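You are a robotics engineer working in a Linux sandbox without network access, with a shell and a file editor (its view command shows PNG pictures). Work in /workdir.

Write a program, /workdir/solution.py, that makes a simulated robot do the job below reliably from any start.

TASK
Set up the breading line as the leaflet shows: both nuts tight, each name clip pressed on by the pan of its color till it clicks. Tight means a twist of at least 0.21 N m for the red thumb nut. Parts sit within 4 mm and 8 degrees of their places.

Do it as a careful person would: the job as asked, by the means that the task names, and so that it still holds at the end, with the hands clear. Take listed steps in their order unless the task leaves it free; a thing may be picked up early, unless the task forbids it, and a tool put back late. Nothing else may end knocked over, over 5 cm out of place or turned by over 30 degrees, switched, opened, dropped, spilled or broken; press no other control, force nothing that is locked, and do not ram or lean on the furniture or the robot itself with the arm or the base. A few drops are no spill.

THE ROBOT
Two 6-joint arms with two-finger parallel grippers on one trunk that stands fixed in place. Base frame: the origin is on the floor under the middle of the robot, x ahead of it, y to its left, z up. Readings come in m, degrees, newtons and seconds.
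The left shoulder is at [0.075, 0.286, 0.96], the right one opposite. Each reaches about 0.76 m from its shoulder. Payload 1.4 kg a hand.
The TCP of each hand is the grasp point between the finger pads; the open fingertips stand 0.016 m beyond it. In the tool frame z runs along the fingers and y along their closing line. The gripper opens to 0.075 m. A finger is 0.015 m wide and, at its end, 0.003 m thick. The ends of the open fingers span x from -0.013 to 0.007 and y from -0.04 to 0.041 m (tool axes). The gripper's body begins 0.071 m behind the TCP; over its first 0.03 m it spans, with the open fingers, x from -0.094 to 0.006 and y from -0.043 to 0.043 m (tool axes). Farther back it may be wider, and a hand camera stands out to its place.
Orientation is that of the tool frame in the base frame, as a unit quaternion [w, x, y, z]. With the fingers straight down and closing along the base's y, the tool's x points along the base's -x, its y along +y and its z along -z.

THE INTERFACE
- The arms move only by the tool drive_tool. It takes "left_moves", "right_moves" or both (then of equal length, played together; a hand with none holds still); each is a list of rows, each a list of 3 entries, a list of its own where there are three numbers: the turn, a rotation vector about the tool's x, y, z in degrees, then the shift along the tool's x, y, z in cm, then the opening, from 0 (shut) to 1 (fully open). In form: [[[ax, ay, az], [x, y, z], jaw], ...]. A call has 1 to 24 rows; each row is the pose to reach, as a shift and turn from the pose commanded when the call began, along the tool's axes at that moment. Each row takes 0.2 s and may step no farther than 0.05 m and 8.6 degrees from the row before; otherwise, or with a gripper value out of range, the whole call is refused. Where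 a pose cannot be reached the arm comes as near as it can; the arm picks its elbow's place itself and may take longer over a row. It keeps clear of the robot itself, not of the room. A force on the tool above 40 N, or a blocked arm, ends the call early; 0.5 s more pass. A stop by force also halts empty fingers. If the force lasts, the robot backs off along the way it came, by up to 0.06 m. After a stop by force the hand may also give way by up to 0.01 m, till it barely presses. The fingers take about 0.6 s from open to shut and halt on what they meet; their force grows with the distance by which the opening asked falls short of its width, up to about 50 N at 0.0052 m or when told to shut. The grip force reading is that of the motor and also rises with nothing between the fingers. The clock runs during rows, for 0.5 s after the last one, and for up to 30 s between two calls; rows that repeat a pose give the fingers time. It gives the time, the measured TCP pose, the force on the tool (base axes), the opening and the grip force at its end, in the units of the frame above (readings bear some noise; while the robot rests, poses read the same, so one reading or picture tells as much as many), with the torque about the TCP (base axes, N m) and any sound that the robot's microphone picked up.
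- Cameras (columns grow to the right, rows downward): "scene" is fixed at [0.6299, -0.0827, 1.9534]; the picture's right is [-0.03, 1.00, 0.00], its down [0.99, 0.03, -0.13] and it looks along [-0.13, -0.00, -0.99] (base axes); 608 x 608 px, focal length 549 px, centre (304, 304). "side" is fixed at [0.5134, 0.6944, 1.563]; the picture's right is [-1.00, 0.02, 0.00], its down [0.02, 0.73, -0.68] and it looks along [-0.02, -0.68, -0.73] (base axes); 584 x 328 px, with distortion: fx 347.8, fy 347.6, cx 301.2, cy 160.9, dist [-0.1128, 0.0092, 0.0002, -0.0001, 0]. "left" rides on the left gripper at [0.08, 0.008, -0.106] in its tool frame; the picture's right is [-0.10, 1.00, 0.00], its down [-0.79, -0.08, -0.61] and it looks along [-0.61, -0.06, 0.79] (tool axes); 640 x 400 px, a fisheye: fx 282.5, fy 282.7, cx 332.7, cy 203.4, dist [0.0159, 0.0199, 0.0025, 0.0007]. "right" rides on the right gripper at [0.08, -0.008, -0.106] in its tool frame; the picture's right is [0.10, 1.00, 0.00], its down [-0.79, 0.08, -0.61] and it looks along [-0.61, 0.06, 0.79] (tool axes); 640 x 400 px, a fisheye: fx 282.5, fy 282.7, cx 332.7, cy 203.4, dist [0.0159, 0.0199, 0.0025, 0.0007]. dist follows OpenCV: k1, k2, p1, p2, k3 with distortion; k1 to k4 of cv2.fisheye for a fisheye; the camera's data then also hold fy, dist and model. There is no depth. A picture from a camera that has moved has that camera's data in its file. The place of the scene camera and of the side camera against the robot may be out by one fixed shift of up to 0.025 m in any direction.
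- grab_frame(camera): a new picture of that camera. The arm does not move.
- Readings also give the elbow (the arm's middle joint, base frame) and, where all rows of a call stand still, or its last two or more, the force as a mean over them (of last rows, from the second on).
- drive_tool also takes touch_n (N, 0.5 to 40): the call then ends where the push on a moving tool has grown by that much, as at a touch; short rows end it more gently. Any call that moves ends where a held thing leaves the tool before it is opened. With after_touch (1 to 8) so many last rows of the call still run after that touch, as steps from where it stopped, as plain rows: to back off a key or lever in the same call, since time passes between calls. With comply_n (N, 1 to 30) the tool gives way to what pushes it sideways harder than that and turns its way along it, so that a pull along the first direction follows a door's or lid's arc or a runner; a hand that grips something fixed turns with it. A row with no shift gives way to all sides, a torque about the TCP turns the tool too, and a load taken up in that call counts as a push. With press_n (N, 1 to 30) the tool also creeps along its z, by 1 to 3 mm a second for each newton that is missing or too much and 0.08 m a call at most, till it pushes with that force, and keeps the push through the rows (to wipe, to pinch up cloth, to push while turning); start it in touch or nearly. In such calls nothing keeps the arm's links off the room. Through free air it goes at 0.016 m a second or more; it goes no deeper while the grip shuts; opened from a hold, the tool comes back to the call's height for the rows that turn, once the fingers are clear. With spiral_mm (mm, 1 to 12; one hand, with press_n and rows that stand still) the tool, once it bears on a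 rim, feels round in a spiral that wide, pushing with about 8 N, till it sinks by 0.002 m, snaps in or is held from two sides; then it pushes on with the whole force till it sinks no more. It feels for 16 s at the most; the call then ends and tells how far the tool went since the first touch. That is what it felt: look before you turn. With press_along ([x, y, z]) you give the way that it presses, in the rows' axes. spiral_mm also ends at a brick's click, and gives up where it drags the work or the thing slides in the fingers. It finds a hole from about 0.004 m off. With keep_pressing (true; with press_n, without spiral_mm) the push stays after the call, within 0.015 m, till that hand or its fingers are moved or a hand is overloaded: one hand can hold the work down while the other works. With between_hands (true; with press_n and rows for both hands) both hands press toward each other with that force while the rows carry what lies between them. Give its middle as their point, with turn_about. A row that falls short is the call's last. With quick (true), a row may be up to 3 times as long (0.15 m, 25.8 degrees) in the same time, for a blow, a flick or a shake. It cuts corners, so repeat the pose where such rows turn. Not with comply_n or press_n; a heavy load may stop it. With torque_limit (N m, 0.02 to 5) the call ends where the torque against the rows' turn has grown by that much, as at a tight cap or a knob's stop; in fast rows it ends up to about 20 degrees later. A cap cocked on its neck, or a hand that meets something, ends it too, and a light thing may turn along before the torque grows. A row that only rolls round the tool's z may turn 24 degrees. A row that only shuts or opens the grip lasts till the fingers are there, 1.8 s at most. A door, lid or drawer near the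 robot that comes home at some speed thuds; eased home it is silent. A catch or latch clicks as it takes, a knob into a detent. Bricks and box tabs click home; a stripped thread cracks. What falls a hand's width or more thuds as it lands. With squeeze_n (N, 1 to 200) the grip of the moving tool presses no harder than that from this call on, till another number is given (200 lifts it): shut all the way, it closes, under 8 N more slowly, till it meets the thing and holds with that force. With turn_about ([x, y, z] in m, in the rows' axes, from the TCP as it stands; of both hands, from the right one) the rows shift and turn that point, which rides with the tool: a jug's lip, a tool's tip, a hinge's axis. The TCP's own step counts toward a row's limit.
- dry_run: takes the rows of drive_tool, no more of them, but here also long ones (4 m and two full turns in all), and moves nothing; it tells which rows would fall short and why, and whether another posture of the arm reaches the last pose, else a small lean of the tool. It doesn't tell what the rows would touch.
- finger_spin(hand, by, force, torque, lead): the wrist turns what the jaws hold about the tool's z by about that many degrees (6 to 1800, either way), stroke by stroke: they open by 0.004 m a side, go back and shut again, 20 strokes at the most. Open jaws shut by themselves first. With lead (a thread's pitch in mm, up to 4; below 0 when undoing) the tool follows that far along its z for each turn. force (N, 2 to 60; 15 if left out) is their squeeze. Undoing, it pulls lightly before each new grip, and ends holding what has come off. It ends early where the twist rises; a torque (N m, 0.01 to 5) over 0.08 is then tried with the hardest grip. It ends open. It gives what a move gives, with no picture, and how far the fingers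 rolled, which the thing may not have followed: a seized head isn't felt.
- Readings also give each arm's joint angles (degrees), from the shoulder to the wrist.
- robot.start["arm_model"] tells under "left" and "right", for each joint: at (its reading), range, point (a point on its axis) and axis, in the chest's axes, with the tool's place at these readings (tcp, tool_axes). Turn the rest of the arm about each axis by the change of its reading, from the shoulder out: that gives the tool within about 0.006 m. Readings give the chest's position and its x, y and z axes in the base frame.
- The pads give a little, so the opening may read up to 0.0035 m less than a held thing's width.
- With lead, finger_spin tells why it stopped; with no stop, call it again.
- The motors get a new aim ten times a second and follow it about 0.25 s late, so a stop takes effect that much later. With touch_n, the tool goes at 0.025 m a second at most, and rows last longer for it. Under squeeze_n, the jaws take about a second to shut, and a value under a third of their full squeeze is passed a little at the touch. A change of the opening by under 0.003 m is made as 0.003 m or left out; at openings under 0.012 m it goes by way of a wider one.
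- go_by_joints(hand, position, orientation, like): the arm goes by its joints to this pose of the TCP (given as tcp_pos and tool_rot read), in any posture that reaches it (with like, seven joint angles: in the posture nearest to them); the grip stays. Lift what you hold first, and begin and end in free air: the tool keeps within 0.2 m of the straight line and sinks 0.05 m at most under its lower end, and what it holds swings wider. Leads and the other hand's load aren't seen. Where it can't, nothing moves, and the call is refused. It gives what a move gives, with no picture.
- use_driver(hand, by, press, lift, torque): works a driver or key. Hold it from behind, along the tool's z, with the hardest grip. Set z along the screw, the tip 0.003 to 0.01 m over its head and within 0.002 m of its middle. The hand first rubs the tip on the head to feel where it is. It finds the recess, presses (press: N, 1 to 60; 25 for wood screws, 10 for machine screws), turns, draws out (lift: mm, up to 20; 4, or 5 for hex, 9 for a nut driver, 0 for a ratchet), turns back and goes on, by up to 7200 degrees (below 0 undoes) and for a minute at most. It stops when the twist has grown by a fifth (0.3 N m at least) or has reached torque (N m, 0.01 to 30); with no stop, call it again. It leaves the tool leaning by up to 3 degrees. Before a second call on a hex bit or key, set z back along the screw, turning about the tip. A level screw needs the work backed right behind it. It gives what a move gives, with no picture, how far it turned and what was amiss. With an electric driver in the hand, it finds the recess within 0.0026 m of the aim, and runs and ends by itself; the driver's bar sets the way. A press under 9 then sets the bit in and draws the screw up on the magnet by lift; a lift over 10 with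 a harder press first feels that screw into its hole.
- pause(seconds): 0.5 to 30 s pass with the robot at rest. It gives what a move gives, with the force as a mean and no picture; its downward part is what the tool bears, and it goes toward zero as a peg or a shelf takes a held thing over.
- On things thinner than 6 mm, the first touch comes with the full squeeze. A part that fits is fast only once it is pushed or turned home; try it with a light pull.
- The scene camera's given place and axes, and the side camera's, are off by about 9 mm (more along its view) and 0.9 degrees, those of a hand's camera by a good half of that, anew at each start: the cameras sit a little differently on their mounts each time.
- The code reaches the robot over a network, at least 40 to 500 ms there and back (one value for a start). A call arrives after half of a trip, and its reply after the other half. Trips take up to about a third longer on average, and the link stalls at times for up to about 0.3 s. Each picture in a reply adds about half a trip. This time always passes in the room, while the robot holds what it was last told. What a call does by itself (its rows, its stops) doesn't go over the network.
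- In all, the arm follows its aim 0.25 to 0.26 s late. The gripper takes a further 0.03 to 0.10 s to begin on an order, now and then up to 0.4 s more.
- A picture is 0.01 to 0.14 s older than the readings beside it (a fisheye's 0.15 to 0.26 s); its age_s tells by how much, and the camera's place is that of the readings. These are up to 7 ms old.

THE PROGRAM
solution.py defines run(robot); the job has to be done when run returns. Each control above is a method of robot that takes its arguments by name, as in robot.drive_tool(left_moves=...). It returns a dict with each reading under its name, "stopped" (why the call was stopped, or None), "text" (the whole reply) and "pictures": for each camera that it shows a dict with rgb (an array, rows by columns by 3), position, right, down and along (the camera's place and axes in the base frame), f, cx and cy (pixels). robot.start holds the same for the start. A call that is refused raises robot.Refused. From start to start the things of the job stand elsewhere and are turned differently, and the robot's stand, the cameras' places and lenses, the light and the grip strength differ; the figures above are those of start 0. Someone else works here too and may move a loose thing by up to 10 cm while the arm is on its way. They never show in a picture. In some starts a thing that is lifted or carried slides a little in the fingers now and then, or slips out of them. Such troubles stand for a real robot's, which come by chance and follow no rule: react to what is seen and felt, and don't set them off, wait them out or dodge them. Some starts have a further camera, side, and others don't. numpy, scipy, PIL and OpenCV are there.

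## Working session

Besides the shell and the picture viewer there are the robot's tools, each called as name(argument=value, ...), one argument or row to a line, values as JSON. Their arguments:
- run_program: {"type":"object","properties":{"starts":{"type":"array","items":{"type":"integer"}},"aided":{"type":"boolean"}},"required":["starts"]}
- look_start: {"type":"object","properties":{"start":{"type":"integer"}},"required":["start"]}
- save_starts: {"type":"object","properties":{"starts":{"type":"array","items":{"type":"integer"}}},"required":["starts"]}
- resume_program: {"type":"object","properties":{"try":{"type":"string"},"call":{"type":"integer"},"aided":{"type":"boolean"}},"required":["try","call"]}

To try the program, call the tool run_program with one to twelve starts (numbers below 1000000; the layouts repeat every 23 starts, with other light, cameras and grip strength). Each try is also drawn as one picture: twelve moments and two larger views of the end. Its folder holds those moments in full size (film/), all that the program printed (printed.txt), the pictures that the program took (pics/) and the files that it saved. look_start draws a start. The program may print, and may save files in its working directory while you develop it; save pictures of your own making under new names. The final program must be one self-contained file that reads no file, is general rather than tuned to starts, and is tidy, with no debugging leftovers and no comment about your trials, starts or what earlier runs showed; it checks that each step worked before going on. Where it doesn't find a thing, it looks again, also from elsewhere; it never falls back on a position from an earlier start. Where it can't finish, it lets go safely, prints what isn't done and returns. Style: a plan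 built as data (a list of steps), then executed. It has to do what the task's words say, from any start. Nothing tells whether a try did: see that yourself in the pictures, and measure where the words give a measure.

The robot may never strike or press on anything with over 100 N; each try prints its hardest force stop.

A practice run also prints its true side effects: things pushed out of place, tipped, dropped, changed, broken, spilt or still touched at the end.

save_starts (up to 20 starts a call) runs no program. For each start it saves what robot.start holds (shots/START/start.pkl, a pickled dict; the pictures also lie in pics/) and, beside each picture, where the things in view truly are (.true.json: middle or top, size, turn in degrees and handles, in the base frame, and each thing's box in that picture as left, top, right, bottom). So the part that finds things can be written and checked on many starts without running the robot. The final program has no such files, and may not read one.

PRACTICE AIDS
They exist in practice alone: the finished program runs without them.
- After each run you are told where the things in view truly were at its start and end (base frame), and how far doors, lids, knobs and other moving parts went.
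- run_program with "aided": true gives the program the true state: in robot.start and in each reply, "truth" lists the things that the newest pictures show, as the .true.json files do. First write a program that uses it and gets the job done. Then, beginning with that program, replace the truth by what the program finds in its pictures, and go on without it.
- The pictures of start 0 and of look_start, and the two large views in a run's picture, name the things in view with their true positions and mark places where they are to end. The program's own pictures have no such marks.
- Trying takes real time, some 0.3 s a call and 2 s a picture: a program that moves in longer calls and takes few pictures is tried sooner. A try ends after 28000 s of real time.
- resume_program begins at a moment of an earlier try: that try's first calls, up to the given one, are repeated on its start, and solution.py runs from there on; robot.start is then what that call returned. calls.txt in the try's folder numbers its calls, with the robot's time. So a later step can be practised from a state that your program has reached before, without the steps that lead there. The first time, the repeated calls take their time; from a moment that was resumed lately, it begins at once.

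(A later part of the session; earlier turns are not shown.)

```bash
cd /workdir && cat dev/wrap.py dev/mk.py dev/offline.py dev/env.py && for f in e7 e8 e9 e11 e13 e5 e6; do echo "#### $f"; cat dev/$f.py; done
```

```text
import pickle as _pk, time as _t, base64 as _b, zlib as _z, traceback as _tb, os as _os, sys as _sys
class Rec:
    def __init__(s,robot): s.r=robot; s.start=robot.start; s.Refused=robot.Refused; s.log=[]; s.n=globals().get('CALL0',0); s.truth=None
    def __getattr__(s,n):
        f=getattr(s.r,n)
        def g(**k):
            d=f(**k); s.n+=1
            if d.get('truth'): s.truth=d['truth']
            if n!='grab_frame':
                if d.get('stopped'): print('  STOP',s.n,d['stopped'])
                snd=[l for l in d['text'].split('\n') if 'sound' in l.lower() or 'heard' in l.lower()]
                if snd: print('  SND',s.n,snd)
            s.log.append((n,k,d)); return d
        return g
    def note(s,*a): s.log.append(('note',a,None))
    def save(s): _pk.dump((s.start,s.log),open('log.pkl','wb'))
np.set_printoptions(suppress=True,precision=1,linewidth=200)
def g6(v): return np.r_[v[:3]/MM,v[3:]/DEG]
def ori(yaw=0,pitch=0): return rot_z(yaw)@rot_y(-pitch)@FINGERS_DOWN
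def _draw(fit,sc=2):
    im=cv2.resize((255*(fit.view.rgb/255.)**.8).astype('u1'),None,fx=sc,fy=sc,interpolation=cv2.INTER_CUBIC)
    if len(fit.owner)>=10:
        for p,m in zip(fit.linearise(fit.state)[0],fit.match):
            cv2.circle(im,tuple(int(v) for v in ((p+.5)*sc-.5)*8),5,(0,255,0) if m>0.3 else (255,0,255),-1,cv2.LINE_AA,3)
    return im[::-1,::-1,::-1].copy() if fit.view.fisheye else im[...,::-1]
def _state(world):
    return dict(parts={n:{k:(v.hand if k=='holder' and v else v) for k,v in vars(p).items() if k not in('shape','kind')} for n,p in world.parts.items()},
        arms={a.hand:{k:(v.name if k=='load' and v else v) for k,v in vars(a).items() if k not in('robot','reply')} for a in world.arms},
        world={k:v for k,v in vars(world).items() if k not in('robot','parts','frame','arms')})
def _restore(world,st):
    arms={a.hand:a for a in world.arms}; vars(world).update(st['world'])
    for n,d in st['parts'].items():
        p=world.parts[n]; vars(p).update(d); p.holder=arms.get(p.holder)
    for h,d in st['arms'].items():
        a=arms[h]; vars(a).update(d); a.load=world.parts.get(a.load)
STATES={}; LOOKS=[]; VERBOSE=False; FOCUS=[None]
def mark(world,name):
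    STATES[name]=(world.robot.n,_pk.dumps(_state(world))); print('MARK',name,world.robot.n,flush=True)
_look=World.look
def _look2(self,arm,*a,**k):
    before=_pk.dumps(_state(self)); fit=_look(self,arm,*a,**k); n=self.robot.n
    LOOKS.append((n,arm.hand,before,_pk.dumps(_state(self))))
    _os.makedirs('fit',exist_ok=True); cv2.imwrite(f'fit/{n:04d}.jpg',_draw(fit))
    if VERBOSE:
        f=arm.load or FOCUS[0]
        print('  look',n,g6(gap(fit.camera,fit.starts[0])),'frame %.2f/%d'%(self.frame.agreement,self.frame.seen),f and '%s %.2f/%d'%(f.name,f.agreement,f.seen))
    return fit
World.look=_look2
def guarded(robot,body):
    robot=Rec(robot)
    if 'RESUME' in globals():
        pic=dict(rgb=np.zeros((8,8,3),'u1'),right=EX,down=EY,along=EZ,position=EX,f=1,cx=0,cy=0); robot.start=dict(robot.start,pictures=dict(left=pic,right=pic))
        for h in SIDE:
            for k,v in(('_tool_rot',[1,0,0,0]),('_tcp_pos',[.3,0,1]),('_opening',0)): robot.start.setdefault(h+k,v)
    world=World(robot)
    if 'RESUME' in globals(): _restore(world,_pk.loads(_z.decompress(_b.b64decode(RESUME))))
    try: body(world)
    except Exception: print(_tb.format_exc()[-1200:])
    robot.save(); _pk.dump((STATES,LOOKS),open('states.pkl','wb'))
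_follow=Arm.follow
def _follow2(self,path,*a,**k):
    q,b,w=self.joints,self.bias,self.band
    try: _follow(self,path,*a,**k)
    finally: self.robot.note('follow',self.hand,self.robot.n,q,np.array(path)[-1],self.joints,b,w,k.get('free',True))
Arm.follow=_follow2
# usage: mk.py script [try mark]
import sys,glob,pickle,base64,zlib
src=''.join(open(f).read() for f in sorted(glob.glob('/workdir/src/*.py')))
extra=''
if len(sys.argv)>2:
    d=glob.glob(f'/workdir/runs/{sys.argv[2]}*')[0]; S,L=pickle.load(open(d+'/states.pkl','rb')); n,st=S[sys.argv[3]] if not sys.argv[3].isdigit() else [(l[0],l[3]) for l in L if l[0]==int(sys.argv[3])][0]
    extra=f"CALL0={n}\nRESUME={base64.b64encode(zlib.compress(st))!r}\n"; print('resume',d.split('/')[-1],'call',n)
open('/workdir/solution.py','w').write(src+'\n'+extra+open('/workdir/dev/wrap.py').read()+open(sys.argv[1]).read())
compile(open('/workdir/solution.py').read(),'s','exec')
exec(open('/workdir/dev/env.py').read())
LEAF=pickle.load(open('/workdir/leaf.pkl','rb'))
def truth_world(s):
    st=load(s); R=Fake(st); W=World(R); th=truth(s)
    for p in W.parts.values():
        o=[o for o in th if o['name']==tname(p.name)][0]; th.remove(o); p.pose=true_pose(o)
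    W.leaflet=LEAF[s%23]
    return W
def _restore(world,st):
    arms={a.hand:a for a in world.arms}; vars(world).update(st['world'])
    for n,d in st['parts'].items():
        p=world.parts[n]; vars(p).update(d); p.holder=arms.get(p.holder)
    for h,d in st['arms'].items():
        a=arms[h]; vars(a).update(d); a.load=world.parts.get(a.load)
def rundir(t): return glob.glob(f'/workdir/runs/{t}*')[0]
def state_world(t,mark):
    d=rundir(t); S,L=pickle.load(open(d+'/states.pkl','rb')); st=pickle.load(open(d+'/log.pkl','rb'))[0]
    W=World(Fake(load(0))); _restore(W,pickle.loads(S[mark][1] if isinstance(mark,str) else [l for l in L if l[0]==abs(mark)][0][3 if mark>0 else 2])); return W
def pictures(t,n0=None):
    d=rundir(t); st,log=pickle.load(open(d+'/log.pkl','rb')); total=len(open(d+'/calls.txt').read().strip().split('\n')); n=total-sum(l[0]!='note' for l in log); P={}
    for name,k,r in log:
        if name=='note': continue
        n+=1
        if name=='grab_frame': P[n]=list(r['pictures'].values())[0]
    return P
import pickle,json,glob,sys,time,os
for _f in [f[9:] for f in sorted(glob.glob('/workdir/src/*.py'))]+['dev/models.py']: exec(compile(open('/workdir/'+_f).read(),_f,'exec'))
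np.set_printoptions(suppress=True,precision=2,linewidth=220)
def load(s): return pickle.load(open(f'/workdir/shots/{s}/start.pkl','rb'))
def truth(s):
    out={}
    for c in ('scene','side','left','right'):
        try: t=json.load(open(f'/workdir/shots/{s}/pics/000_{c}.true.json'))['things']
        except FileNotFoundError: continue
        for o in t: out[(o['name'],tuple(o['centre']))]=o
    return [o for o in out.values() if o['name'] in KIND]
def toolpose(d,h):
    q=d[h+'_tool_rot']; return pose(d[h+'_tcp_pos'],Rotation.from_quat([q[1],q[2],q[3],q[0]]).as_matrix())
def g6(v): return np.r_[v[:3]/MM,v[3:]/DEG]
def draw(fit,sc=2,rot=True,gamma=0.8):
    im=cv2.resize((255*(fit.view.rgb/255.)**gamma).astype('u1'),None,fx=sc,fy=sc,interpolation=cv2.INTER_CUBIC)
    if len(fit.owner)>=10:
        px=fit.linearise(fit.state)[0]
        for p,m in zip(px,getattr(fit,'match',np.zeros(len(px)))):
            cv2.circle(im,tuple(int(v) for v in ((p+.5)*sc-.5)*8),6,(0,255,0) if m>0.3 else (255,0,255),-1,cv2.LINE_AA,3)
    return im[::-1,::-1].copy() if rot and fit.view.fisheye else im
def sheet(ims,nc,out='/workdir/v/a.png'):
    h=max(i.shape[0] for i in ims);w=max(i.shape[1] for i in ims)
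    ims=[cv2.copyMakeBorder(i,0,h-i.shape[0],0,w-i.shape[1],0) for i in ims]
    while len(ims)%nc: ims.append(np.zeros_like(ims[0]))
    cv2.imwrite(out,np.vstack([np.hstack(ims[i:i+nc]) for i in range(0,len(ims),nc)])[...,::-1])
def rough_mask(view,tool,opening):
    cam=inverse(view.stated)@tool
    g=opening/2/MM
    hulls=[[(x,s*(g+y),z) for x,y,z in[(8,-2,20),(-14,-2,20),(8,5,20),(-14,5,20),(10,-3,-70),(-90,-3,-70),(10,32,-60),(-90,32,-60)]] for s in(-1,1)]
    hulls+=[[(x,y,z) for x in(-100,10) for y in(-62,62) for z in(-66,-160)]]
    for h in hulls:
        h=np.array(h)*MM; t=np.linspace(0,1,7)[:,None,None,None]
        P=(h[:,None]*t+h[None]*(1-t)).reshape(-1,3)
        cv2.fillConvexPoly(view.usable,cv2.convexHull(view.project(apply(cam,P)).astype('i4')),0)
def ray(view,px):
    p=(np.asarray(px,float)-view.centre)/view.focal; r=length(p); a=r.copy() if np.ndim(r) else r
    if view.fisheye:
        for _ in range(20): a=r/np.polyval([*view.dist[3::-1],1],a**2)
        return np.r_[p/r*np.sin(a),np.cos(a)]
    return unit(np.r_[p,1])
def runlog(name): return pickle.load(open(f'/workdir/runs/{name}/log.pkl','rb'))
SH={k:build(k) for k in PAR}
def scene_fit(s,view):
    bodies=[Body(o['name'],SH[KIND[o['name']]],true_pose(o),spread(.5,.2,.1,.3)) for o in truth(s%23)]
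    return Fit(view,view.stated,np.diag(spread(14,16,.6,.6)**2),bodies).solve(search=True)
def scenes():
    for s in range(40): yield s,View(load(s)['pictures']['scene'])
    for f in sorted(glob.glob('/workdir/runs/01[23]_*')):
        st,log=runlog(os.path.basename(f)); yield int(f.split('start')[1]),View([d for n,k,d in log if n=='grab_frame' and k['camera']=='scene'][0]['pictures']['scene'])
TN={'frame':'breading frame','white pan':'white breading pan','yellow pan':'yellow breading pan','orange pan':'orange breading pan','guard':'splash guard','bridge':'drip bridge','nut':'red thumb nut','egg clip':'egg name clip','crumbs clip':'crumbs name clip','starch clip':'starch name clip','cup':'fork cup'}
def tname(n): n=n.rstrip(' 12'); return TN.get(n,n)
def true_of(part,things,to_true=np.eye(4)):
    return min([o for o in things if o['name']==tname(part.name)],key=lambda o:length(true_pose(o)[:2,3]-(to_true@part.pose)[:2,3]))
class Fake:
    def __init__(s,start): s.start=start; s.next=None
    def grab_frame(s,camera): return s.next
#### e7
VERBOSE=True
def body(world):
    g=world.parts['guard']; F=world.frame; arm=world.arms[0]; lean=25
    seat=lambda h,lean=lean:F.pose@pose((0,0.098,0.056+h),rot_x(lean))
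    goal=lambda h:seat(h)@inverse(g.in_hand)
    rel=lambda:g6(gap(inverse(F.pose)@(arm.tool@g.in_hand if g.holder else g.pose),pose((0,0.098,0.056))))
    for h in(0.025,0.022):
        ok=arm.settle(goal(h),spread(1,1.5,2,0.6)); print(ok,rel()); world.look(arm); print('seen',rel())
    arm.settle(goal(0.022),spread(1,1.5,2,0.6)); print(rel())
    arm.line(goal(0.014),step=0.002,free=False); print('down',rel()); world.look(arm); print('seen',rel())
    base=arm.command; p=seat(0.016)[:3,3]
    for f in (3,):
        rows=[base+arm.effort((w*np.cos(a),w*np.sin(a),-f*min(1,k/4)),p) for k,a in enumerate(np.arange(16)*np.pi/4) for w in [1.0*(k>2)]]
        arm.send(rows+[base+arm.effort((0,0,-f),p)],hold=2); print('push',rel(),arm.reply['left_ft_force'])
    arm.send(np.linspace(arm.command,arm.joints+arm.bias,4),hold=1); print('relaxed',rel()); world.look(arm); print('seen',rel())
    mark(world,'guard in')
    let_go(world,arm,0.02); g.pose=seat(0,0); print(arm.reply['text'][-300:]); world.look(arm,True); print(rel())
    arm.line(raised(arm.tool,0.04)); world.look(arm,True); print(rel())
    mark(world,'guard on')
def run(robot): guarded(robot,body)
#### e8
def wake(world):
    for a in world.arms:
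        s=SIDE[a.hand]; a.resync()
        a.swing(a.joints_for(pose((0.45,0.32*s,1.12),ori(-5*s,72)))[0])
        a.mount,ag=a.find_mount(); a.swing(PARKED)
    world.survey()
    for a in world.arms:
        s=SIDE[a.hand]
        for p,y,t in(((0.38,0.3,1.0),0,0),((0.42,0.1,0.97),-80,10)):
            a.swing(a.joints_for(pose(np.multiply(p,(1,s,1)),ori(y*s,t)))[0]); world.look(a,True)
        a.swing(PARKED)
def body(world):
    global JOINT_PLAY
    wake(world); mark(world,'awake'); F=world.frame
    np.set_printoptions(precision=2); JOINT_PLAY=JOINT_PLAY*3
    for a in world.arms:
        s=SIDE[a.hand]; x,y=F.pose[:2,3]
        for p,h,t in(((0.5,y+0.05*s,0.88),-20*s,15),((0.56,y+0.05*s,0.88),-25*s,45),((0.52,y+0.08*s,0.89),-90*s,5)):
            q=a.joints_for(pose(p,ori(h,t)))[0]; a.swing(q); world.look(a,True); out=[]
            for path in([-2,0],[2,0],[0.3],[1.0],[0.7],[0]):
                for d in path: a.swing(q+d*np.array([1,1,1,-1,1,1]))
                world.look(a); true=inverse(F.pose)@a.tool
                if not out: F0=F.pose
                out.append(np.r_[a.joints-q,backward(a.hand,F0@true)[0]-a.joints])
            out=np.array(out); out[:,6:]-=out[:2,6:].mean(0); print(a.hand,h,t,q.round(),F.agreement.round(2)); print(out)
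        a.swing(PARKED)
def run(robot): guarded(robot,body)
#### e9
VERBOSE=True
def tr(world,name='red thumb nut'):
    return [{k:v for k,v in o.items() if k not in('box','size','name')} for o in (world.robot.truth or []) if o['name']==name and o['centre'][0]>0.5]
def body(world):
    n=world.parts['nut 1']; F=world.frame; arm=world.arms[0]; FOCUS[0]=n
    world.parts['guard'].carrier='frame'
    c=grasp_costs(arm,NUT,n.pose,world.terrain(),FINGER_ROOM); c[np.arange(len(c))%14!=8]=np.inf; i=c.argmin()
    pick(world,arm,n,i); print(arm.opening,g6(gap(inverse(n.in_hand),NUT.grasps[i])))
    mark(world,'nut held')
    def goal(h,head=-18):
        t=F.pose@pose((-0.11,0.098,0.076+h))@inverse(n.in_hand); a=np.degrees(np.arctan2(-t[0,1],t[1,1]))
        return F.pose@pose((-0.11,0.098,0.076+h),rot_z(head-a))@inverse(n.in_hand)
    rel=lambda:g6(gap(inverse(F.pose)@(arm.tool@n.in_hand if n.holder else n.pose),pose((-0.11,0.098,0.076))))
    travel(world,arm,goal(0.02)); world.look(arm,True)
    for h in(0.006,0.003,0.003):
        ok=arm.settle(goal(h),spread(1,1.5,1.5,5),tries=3); print(ok,rel()); world.look(arm); print('seen',rel())
    mark(world,'nut over')
    arm.line(goal(-0.006),step=0.002,free=False); print('down',rel()); world.look(arm); print('seen',rel(),tr(world))
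    base=arm.command; p=apply(F.pose,(-0.11,0.098,0.076)); f=4
    rows=[base+arm.effort((w*np.cos(a),w*np.sin(a),-f*min(1,k/4)),p) for k,a in enumerate(np.arange(16)*np.pi/4) for w in [1.0*(k>2)]]
    arm.send(rows+[base+arm.effort((0,0,-f),p)],hold=2); print('push',rel(),arm.reply['left_ft_force']); world.look(arm); print('seen',rel(),tr(world))
    mark(world,'nut on')
def run(robot): guarded(robot,body)
#### e11
def tr(world,name='red thumb nut'):
    return [(o['foot_top_z'][0],o['yaw'],o['centre'][:2]) for o in (world.robot.truth or []) if o['name']==name and o['centre'][0]>0.5]
def body(world):
    n=world.parts['nut 1']; F=world.frame; arm=world.arms[0]; FOCUS[0]=n; np.set_printoptions(precision=2)
    def path(a,b,z): return arm.joints_for([hand_pose(apply(F.pose,(-0.11,0.098,z+0.016)),h,46) for h in np.linspace(a,b,8)])[0]
    z=0.0689; t0=_t.time(); F.doubt(spread(3,.1,.1,1)); world.look(arm,True); arm.follow(path(-21,-20,z))
    for k in range(110):
        arm.grip(0,squeeze_n=20); p=path(-20,-48,z); arm.bear(p,(0,0,-1),STEADY); lag=gap(arm.tool_at(p[-1]),arm.tool)[5]/DEG
        tq=arm.reply['left_torque']; z=max(z-0.00125*25/360,0.063)
        if k%10==0 or lag<-3: print(k,'lag %.1f'%lag,tq,arm.opening,end=' ')
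        if lag<-3: print(p[-1]-arm.joints); mark(world,'stall')
        arm.jaw=0.036; arm.relax(); arm.follow(path(-48,-20,z),STEADY)
        if k%10==0 or lag<-3:
            n.pose=F.pose@pose((-0.11,0.098,z)) ; n.doubt(spread(.3,1,.2,0)); world.look(arm); z=(inverse(F.pose)@n.pose)[2,3]; print('   z',round(z,4),tr(world))
        if lag<-10: break
    print(_t.time()-t0)
def run(robot): guarded(robot,body)
#### e13
def tr(world,name='red thumb nut'):
    return [{k:v for k,v in o.items() if k not in('box','name','size','centre')} for o in (world.robot.truth or []) if o['name']==name and o['centre'][0]>0.5]
def body(world):
    n=world.parts['nut 1']; F=world.frame; arm=world.arms[0]; FOCUS[0]=n; np.set_printoptions(precision=2)
    def path(a,b,z): return arm.joints_for([hand_pose(apply(F.pose,(-0.11,0.098,z+dz)),h,46) for h in np.linspace(a,b,8)])[0]
    z=0.064
    for sq,dz in ((0,.016),(10,.016),(30,.016),(40,.016),(200,.016),(200,.016),(200,.016),(200,.012),(200,.012),(200,.012)):
        arm.follow(path(-21,-20,z))
        if sq: arm.grip(0,squeeze_n=sq)
        out=[]
        for a,b in((-20,-28),(-28,-38),(-38,-48)):
            p=path(a,b,z); arm.bear(p[1:],(0,0,-1),STEADY); lag=gap(arm.tool_at(p[-1]),arm.tool)[5]/DEG
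            tau=(arm.command-arm.bias-arm.joints)*STIFFNESS; w=np.linalg.solve(tool_jacobian('left',arm.joints).T/DEG,tau)
            out+=[lag,arm.reply['left_torque'][2],w[5]]
        print(sq,np.array(out),arm.opening,arm.reply['left_grasp_force'],end=' ')
        arm.jaw=0.036; arm.relax(); arm.follow(path(-48,-20,z),STEADY); world.look(arm); print(tr(world))
def run(robot): guarded(robot,body)
#### e5
def body(world):
    arm=world.arms[0]; R=world.robot; np.set_printoptions(precision=2); rng=np.random.default_rng(1)
    arm.line(raised(arm.tool,0.03))
    def probe(tag,arm):
        T0=arm.tool; out=[]; n0=len(R.log)
        for k in range(16):
            T=nudge(T0,rng.normal(size=6)*spread(2,3,0.3,0.3)); n=R.n; ok=arm.settle(T,spread(0.8,2,1.5,0.5)); out.append(str(R.n-n)+('' if ok else '!'))
        print(tag,' '.join(out),arm.bias,arm.band)
    probe('far held',arm)
    arm.swing(arm.joints+(0,-25,45,-10,0,0)); probe('near held',arm)
    r=world.arms[1]; r.swing(np.array([-20,60,43,30,84,-6.])); probe('far empty',r)
def run(robot): guarded(robot,body)
#### e6
def peek(world,arm,p,head,pitch,at=(0.03,0,0.012)):
    take_turn(world,arm); arm.jaw=FULL_OPENING
    T=pose(p,ori(head,pitch))@pose(-np.array(at)); T=raised(T,height_to_clear(world,arm,T,3)+0.004)
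    if not np.isfinite(reach_cost(arm,T[None])[0]): print('skip',p,head,pitch); return
    travel(world,arm,T); world.look(arm,True); print(world.robot.n,end=' ')
def body(world):
    L,R=world.arms; P=world.parts; F=world.frame.pose; at=lambda n,*p:apply(P[n].pose,np.array(p)*MM)
    for p,views in((at('frame',-110,98,65),((0,48),(-30,50),(20,45))),(at('frame',-105,-98,60),((0,10),(-60,25),(0,42))),(at('frame',0,-98,60),((-90,10),(-40,40))),
                   (at('guard',-110,0,5),((-90,0),(-90,30),(0,10),(-40,35))),(at('nut 1',0,0,8),((0,0),(0,40))),(at('egg clip',0,0,7),((0,0),(-60,10))),(at('white pan',0,-60,45),((0,20),(60,45)))):
        for h,t in views: peek(world,L,p,h,t)
    for p,views in((at('frame',190,31,56),((30,40),(0,45))),(at('draining grid',0,0,10),((0,0),(0,48),(60,48),(90,20))),(at('sifting grid',0,0,10),((20,50),)),(at('bridge 2',0,50,10),((0,0),(90,30),(60,45))),(at('bridge 2',0,0,15),((0,20),)),(at('cup',0,0,60),((0,0),(0,50)))):
        for h,t in views: peek(world,R,p,h,t)
    for holder,viewer,n in((L,R,'egg clip'),(R,L,'draining grid'),(R,L,'bridge 2'),(L,R,'nut 1')):
        part=P[n]; s=SIDE[holder.hand]; k=part.kind
        c=grasp_costs(holder,k,part.pose,world.terrain(),FINGER_ROOM)+3*k.costs; assert c.min()<8; home=part.pose
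        pick(world,holder,part,c.argmin()); print('\n',n,holder.opening,g6(gap(inverse(part.in_hand),k.grasps[c.argmin()])),end=' ')
        travel(world,holder,pose((0.38,0.02*s,1.0),ori(-60*s,80)))
        p=apply(holder.tool@part.in_hand,(0,0,0))
        for pitch in(95,115):
            T=pose(p,ori(60*s,pitch))@pose((-0.035,0,-0.045)); 
            if pitch==95: viewer.jaw=FULL_OPENING; viewer.swing(viewer.joints_for(T@pose((0,0,-0.08)))[0])
            viewer.line(T); viewer.picture(); print(world.robot.n,end=' ')
        viewer.line(T@pose((0,0,-0.08))); viewer.swing(PARKED)
        goal=lambda:home@inverse(part.in_hand)
        travel(world,holder,raised(goal(),0.03)); world.look(holder,True); close_in(world,holder,part,goal,(0.006,)); holder.line(goal()); let_go(world,holder); holder.line(raised(holder.tool,0.05)); world.look(holder,True); print(g6(gap(part.pose,home)))
def run(robot): guarded(robot,body)
```

```bash
cd /workdir && export OMP_NUM_THREADS=1 OPENBLAS_NUM_THREADS=1 && python dev/layouts.py && ls && ls tries | tail -5
```

```text
cams.pkl
crop.py
dev
fits6.pkl
leaf.pkl
mo.py
mont.py
pics
rect.py
runs
shots
solution.py
src
start0
t.py
vls: cannot access 'tries': No such file or directory
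```

View /workdir/v/a.png

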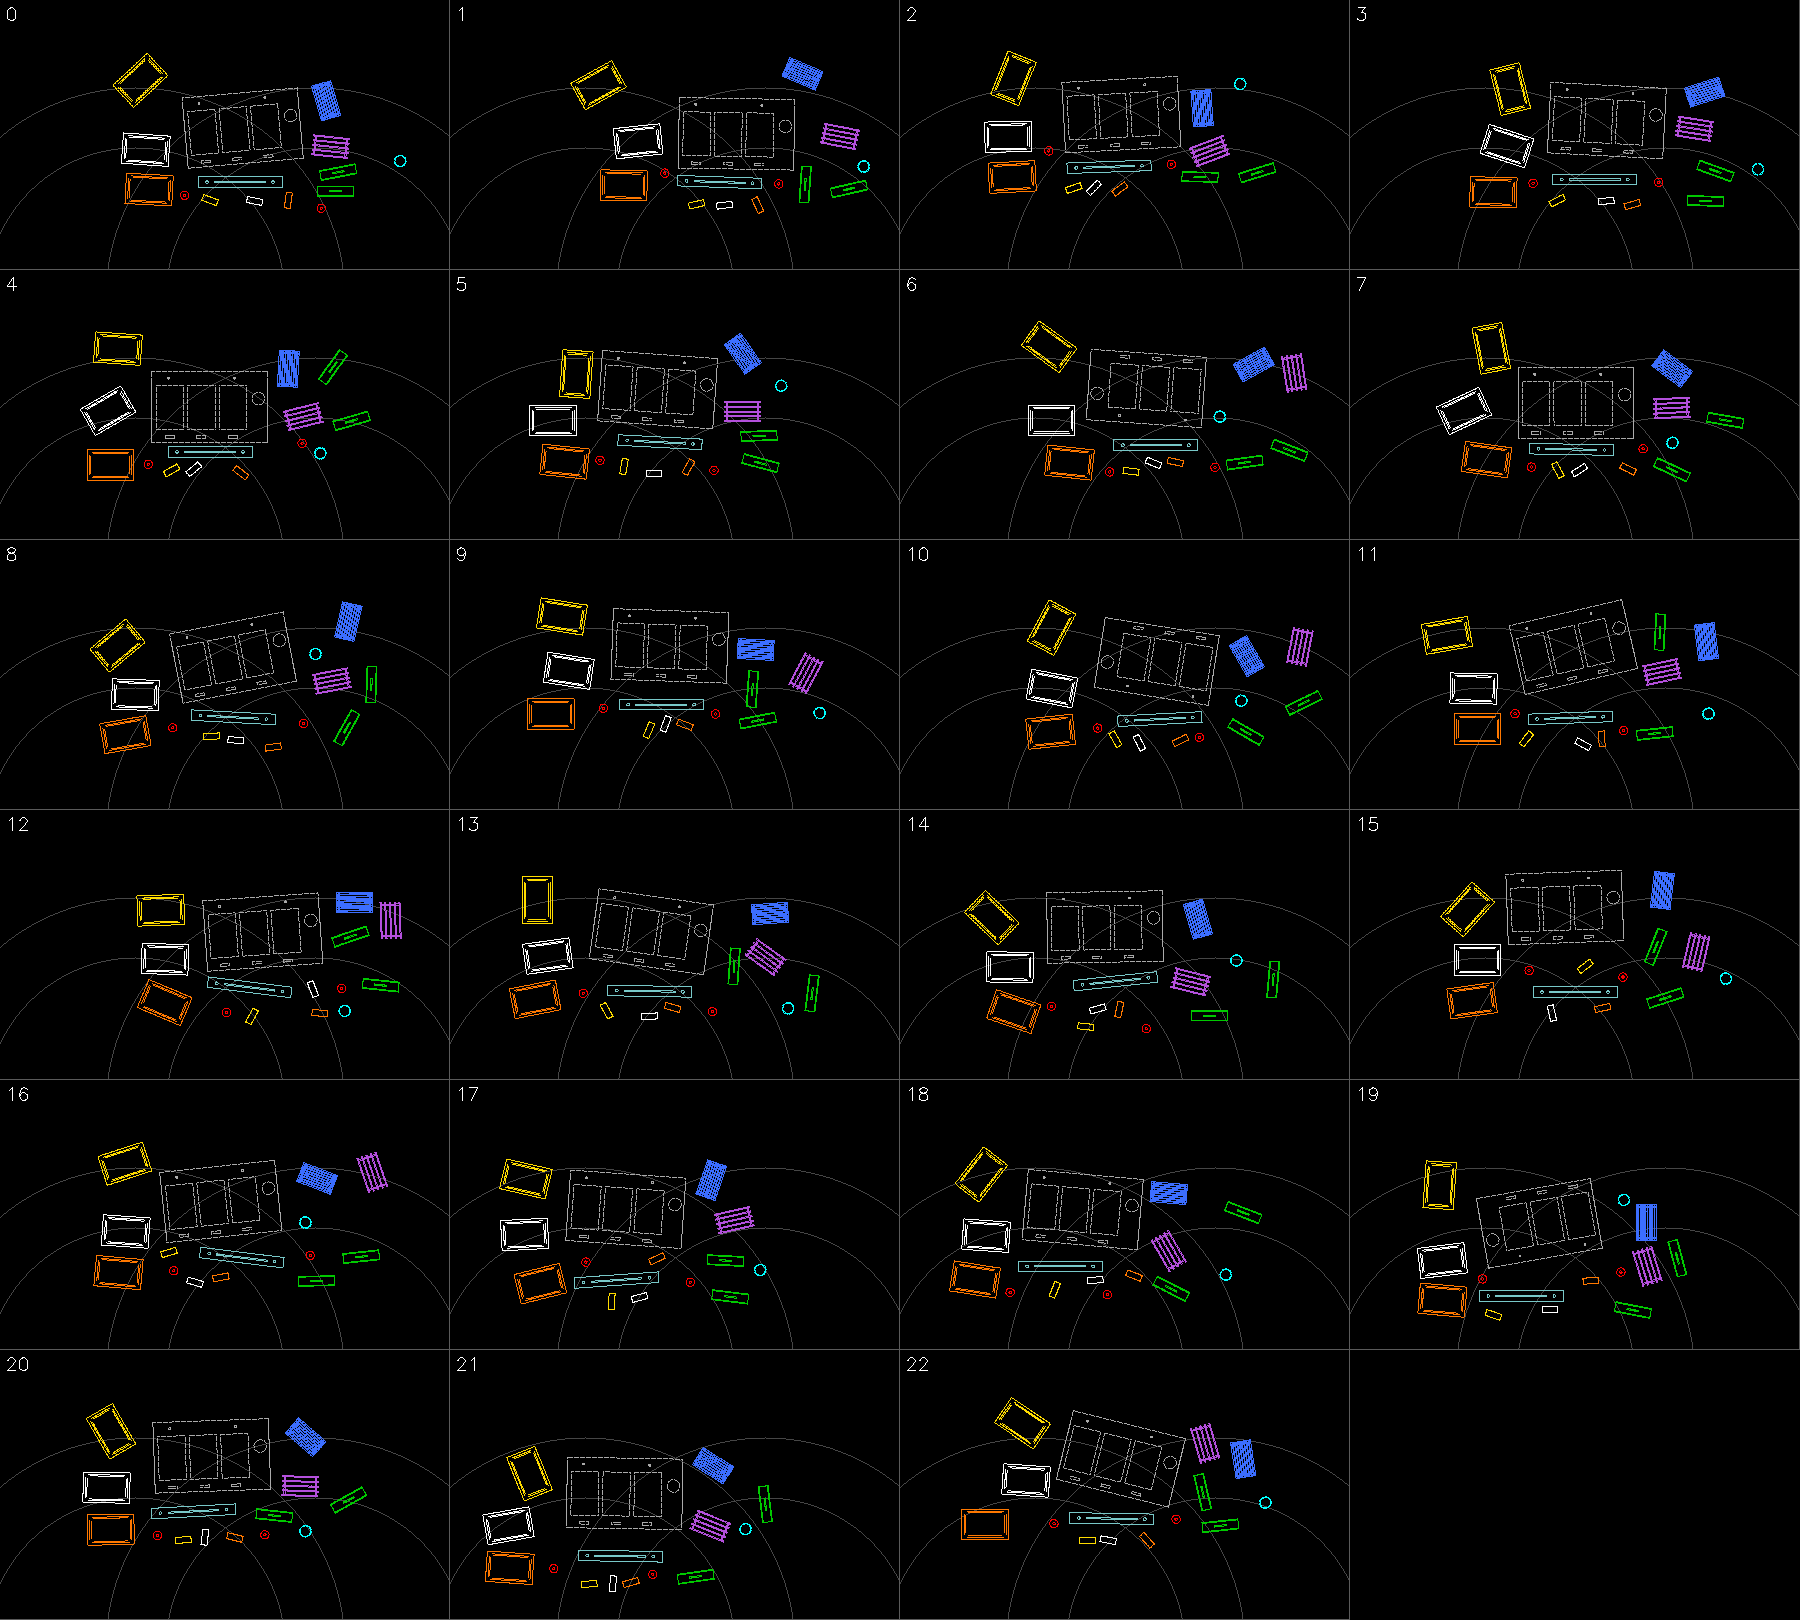

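View /workdir/start0/pics/000_scene.png

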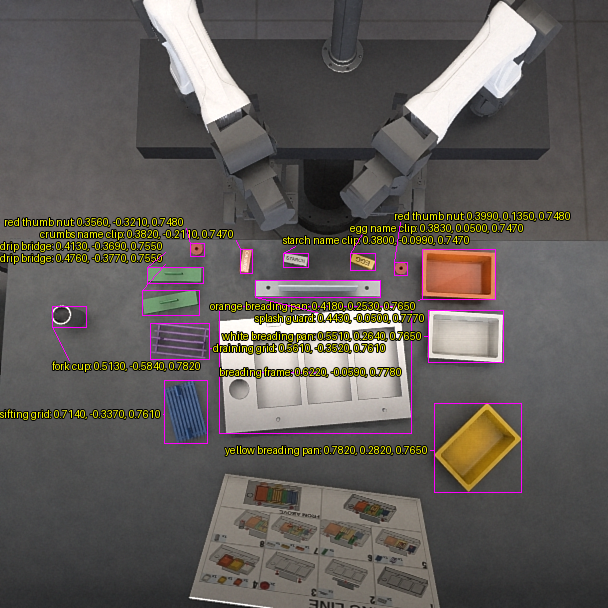

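```bash
cd /workdir && ls runs | tr '\n' ' '; cat runs/009*/solution.py 2>/dev/null | tail -60; ls runs/009*; cat shots/0/pics/000_scene.true.json | head -c 3000
```

```text
003_start6 004_start0 005_start21 006_start21 007_start0 007_start13 007_start19 007_start2 007_start21 007_start5 008_start21 009_start21 010_start21 011_start21 012_start46 013_start47 013_start48 013_start52 013_start55 013_start60 013_start61 013_start65 013_start68 014_start21 015_start21 016_start21 017_start21 018_start21 019_start21 020_start21 021_start21 022_start7 023_start21 024_start21 025_start21 026_start21 027_start21 028_start21     def joints(s,h,p,R):
        d=s.r.go_by_joints(hand=h,position=[float(v) for v in p],orientation=R2q(R)); s.cmd[h]=(np.array(p,float),R)
        return s.rec(('joints',h,np.array(p),R),d)
    def move(s,h,p=None,R=None,jaw=None,step=0.03,astep=7,hold=0,**kw):
        p0,R0=s.cmd[h]; p=p0 if p is None else np.array(p,float); R=R0 if R is None else R
        jaw=s.jaw[h] if jaw is None else jaw
        dp=R0.T@(p-p0); rv=np.degrees(Rot.from_matrix(R0.T@R).as_rotvec())
        n=int(max(1,np.ceil(np.linalg.norm(dp)/step),np.ceil(np.linalg.norm(rv)/astep)))
        if n+hold>24:
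            f=(24-hold)/n*0.99
            s.move(h,p0+f*(p-p0),R0@Rot.from_rotvec(np.radians(rv*f)).as_matrix(),jaw,step,astep,0,**kw)
            return s.move(h,p,R,jaw,step,astep,hold,**kw)
        rows=[[(rv*k/n).tolist(),(dp*100*k/n).tolist(),float(jaw)] for k in list(range(1,n+1))+[n]*hold]
        d=s.r.drive_tool(**{h+'_moves':rows},**kw); s.cmd[h]=(p,R); s.jaw[h]=jaw
        s.rec(('move',h,p,R,jaw,kw),d)
        return d
    def err(s,h):
        p,R=s.pose(h); return (p-s.cmd[h][0])*1000,np.degrees(Rot.from_matrix(R@s.cmd[h][1].T).as_rotvec())
    def grab(s,c):
        d=s.r.grab_frame(camera=c); s.log.append((('grab',c,dict((k,v) for k,v in s.last.items() if k not in('pictures','text'))),d)); return d
    def save(s): pickle.dump((s.r.start,s.log),open('log.pkl','wb'))
SIDE={'left':1.0,'right':-1.0}
L1=0.264; L2=float(np.hypot(0.06,0.245)); BEND=float(np.arctan2(0.06,0.245))
LIM=np.array([[-148,173],[-88,118],[2,175],[-88,88],[2,178],[-118,118]],float)
def fk(h,q):
    s=SIDE[h]; q=[q[0],q[1],*q[3:]] if len(q)==7 else q
    R=Rz(-s*q[0]); p=np.array([0.06,0.3*s,0.96])+R@[0.02,0,0]
    R=R@Ry(q[1]); p=p+R@[0,0,L1]; R=R@Ry(q[2]); p=p+R@[-0.06,0,0.245]
    R=R@Ry(q[3]); p=p+R@[0,0,0.074]; R=R@Rx(-s*(q[4]-90))@Rz(-s*q[5])
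    return p+R@[0.044,0,0.1663],R
def ik(h,p,R):
    s=SIDE[h]; c=np.asarray(p)-R@[0.044,0,0.1663]-[0.06,0.3*s,0.96]
    t=np.degrees(np.arctan2(c[1],c[0])); M=Rz(-t)@R
    a=-np.degrees(np.arcsin(np.clip(M[1,2],-1,1))); phi=np.arctan2(M[0,2],M[2,2])%(2*np.pi)
    r=np.degrees(np.arctan2(M[1,0],M[1,1]))
    u=np.hypot(c[0],c[1])-0.02-0.074*np.sin(phi); v=c[2]-0.074*np.cos(phi)
    d=np.hypot(u,v); e=np.arccos(np.clip((d*d-L1*L1-L2*L2)/(2*L1*L2),-1,1))
    q2=np.arctan2(u,v)-np.arctan2(L2*np.sin(e),L1+L2*np.cos(e)); q3=e+BEND
    return np.array([-s*t,np.degrees(q2),np.degrees(q3),np.degrees(phi-q2-q3),90-s*a,-s*r]),L1+L2-d
def run(robot):
    x=X(robot)
    t=[o for o in robot.start['truth']['things'] if o['name']=='breading frame'][0] if isinstance(robot.start['truth'],dict) else [o for o in robot.start['truth'] if o['name']=='breading frame'][0]
    R=Rz(t['yaw']); c=np.array([*t['centre'][:2],0.74])+R@[-0.0275,-0.002,0]
    h='left'
    x.move('right',[0.3,-0.4,1.0],ori(0,0))
    p=c+R@[0.0525,-0.055,0.06]; O=ori(0,10)
    x.move(h,p+[0,0,0.1],O,jaw=1.,hold=4); x.grab(h)
    x.move(h,p,hold=4,step=0.01); x.grab(h); print(x.err(h),x.last['left_ft_force'])
    x.move(h,jaw=0.,hold=6); x.grab(h);print(x.err(h),x.last['left_opening'],x.last['left_grasp_force'])
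    off=np.zeros(6)
    for k in range(1,15):
        q=ik(h,p-[0.01*k,0,0],O)[0]
        d=x.move(h,*fk(h,q+off),hold=2,step=0.005)
        qm=np.delete(d['left_joint angles'],2)
        print(k,(x.pose(h)[0]-p).round(3),d['left_ft_force'],d['stopped'],(qm-q-off).round(1))
        off+=0.7*(q-qm)
        if k%4==0: x.grab(h)
    x.grab('scene')
    x.move(h,*fk(h,qm),hold=2); x.move(h,jaw=.6,hold=5); x.move(h,x.cmd[h][0]+[0,0,0.15],hold=2); x.grab('scene')
    x.save()
calls.txt
film
film.png
log.pkl
pics
printed.txt
solution.py
{"time_s": 0.0, "things": [{"name": "breading frame", "centre": [0.622, -0.059, 0.778], "size": [0.385, 0.233, 0.076], "yaw": -85.0, "tilt": 0, "foot_top_z": [0.74, 0.816], "box": [219, 306, 411, 433]}, {"name": "white breading pan", "centre": [0.551, 0.264, 0.765], "size": [0.101, 0.156, 0.05], "yaw": -4.0, "tilt": 0, "foot_top_z": [0.74, 0.79], "box": [428, 310, 503, 362]}, {"name": "yellow breading pan", "centre": [0.782, 0.282, 0.765], "size": [0.101, 0.156, 0.05], "yaw": -137.0, "tilt": 0, "foot_top_z": [0.74, 0.79], "box": [434, 403, 521, 492]}, {"name": "orange breading pan", "centre": [0.418, 0.253, 0.765], "size": [0.101, 0.156, 0.05], "yaw": -3.0, "tilt": 0, "foot_top_z": [0.74, 0.79], "box": [422, 249, 495, 299]}, {"name": "sifting grid", "centre": [0.714, -0.337, 0.761], "size": [0.067, 0.12, 0.042], "yaw": -74.0, "tilt": 0, "foot_top_z": [0.74, 0.782], "box": [164, 380, 207, 443]}, {"name": "draining grid", "centre": [0.561, -0.352, 0.761], "size": [0.067, 0.12, 0.042], "yaw": -6.0, "tilt": 0, "foot_top_z": [0.74, 0.782], "box": [150, 323, 209, 359]}, {"name": "drip bridge", "centre": [0.476, -0.377, 0.755], "size": [0.033, 0.12, 0.03], "yaw": -169.0, "tilt": 0, "foot_top_z": [0.74, 0.77], "box": [142, 290, 199, 315]}, {"name": "drip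 bridge", "centre": [0.413, -0.369, 0.755], "size": [0.033, 0.12, 0.03], "yaw": 0.0, "tilt": 0, "foot_top_z": [0.74, 0.77], "box": [147, 267, 203, 283]}, {"name": "fork cup", "centre": [0.513, -0.584, 0.782], "size": [0.039, 0.039, 0.085], "yaw": -74.0, "tilt": 0, "foot_top_z": [0.74, 0.825], "box": [52, 306, 86, 327]}, {"name": "splash guard", "centre": [0.443, -0.05, 0.777], "size": [0.28, 0.035, 0.075], "yaw": -90.0, "tilt": 0, "foot_top_z": [0.74, 0.815], "box": [255, 280, 380, 297]}, {"name": "starch name clip", "centre": [0.38, -0.099, 0.747], "size": [0.052, 0.02, 0.014], "yaw": 79.0, "tilt": 0, "foot_top_z": [0.74, 0.754], "box": [283, 253, 308, 267]}, {"name": "egg name clip", "centre": [0.383, 0.05, 0.747], "size": [0.052, 0.02, 0.014], "yaw": -111.0, "tilt": 0, "foot_top_z": [0.74, 0.754], "box": [350, 253, 375, 270]}, {"name": "crumbs name clip", "centre": [0.382, -0.211, 0.747], "size": [0.052, 0.02, 0.014], "yaw": -8.0, "tilt": 0, "foot_top_z": [0.74, 0.754], "box": [240, 249, 252, 273]}, {"name": "red thumb nut", "centre": [0.399, 0.135, 0.748], "size": [0.028, 0.028, 0.016], "yaw": 85.0, "tilt": 0, "foot_top_z": [0.74, 0.756], "box": [394, 262, 407, 275]}, {"name": "red thumb nut", "centre": [0.356, -0.321, 0.748], "size": [0.028, 0.028, 0.016], "yaw": 155.0, "tilt": 0, "foot_top_z": [0.74, 0.756], "box": [190, 243, 204, 256]}]}
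```

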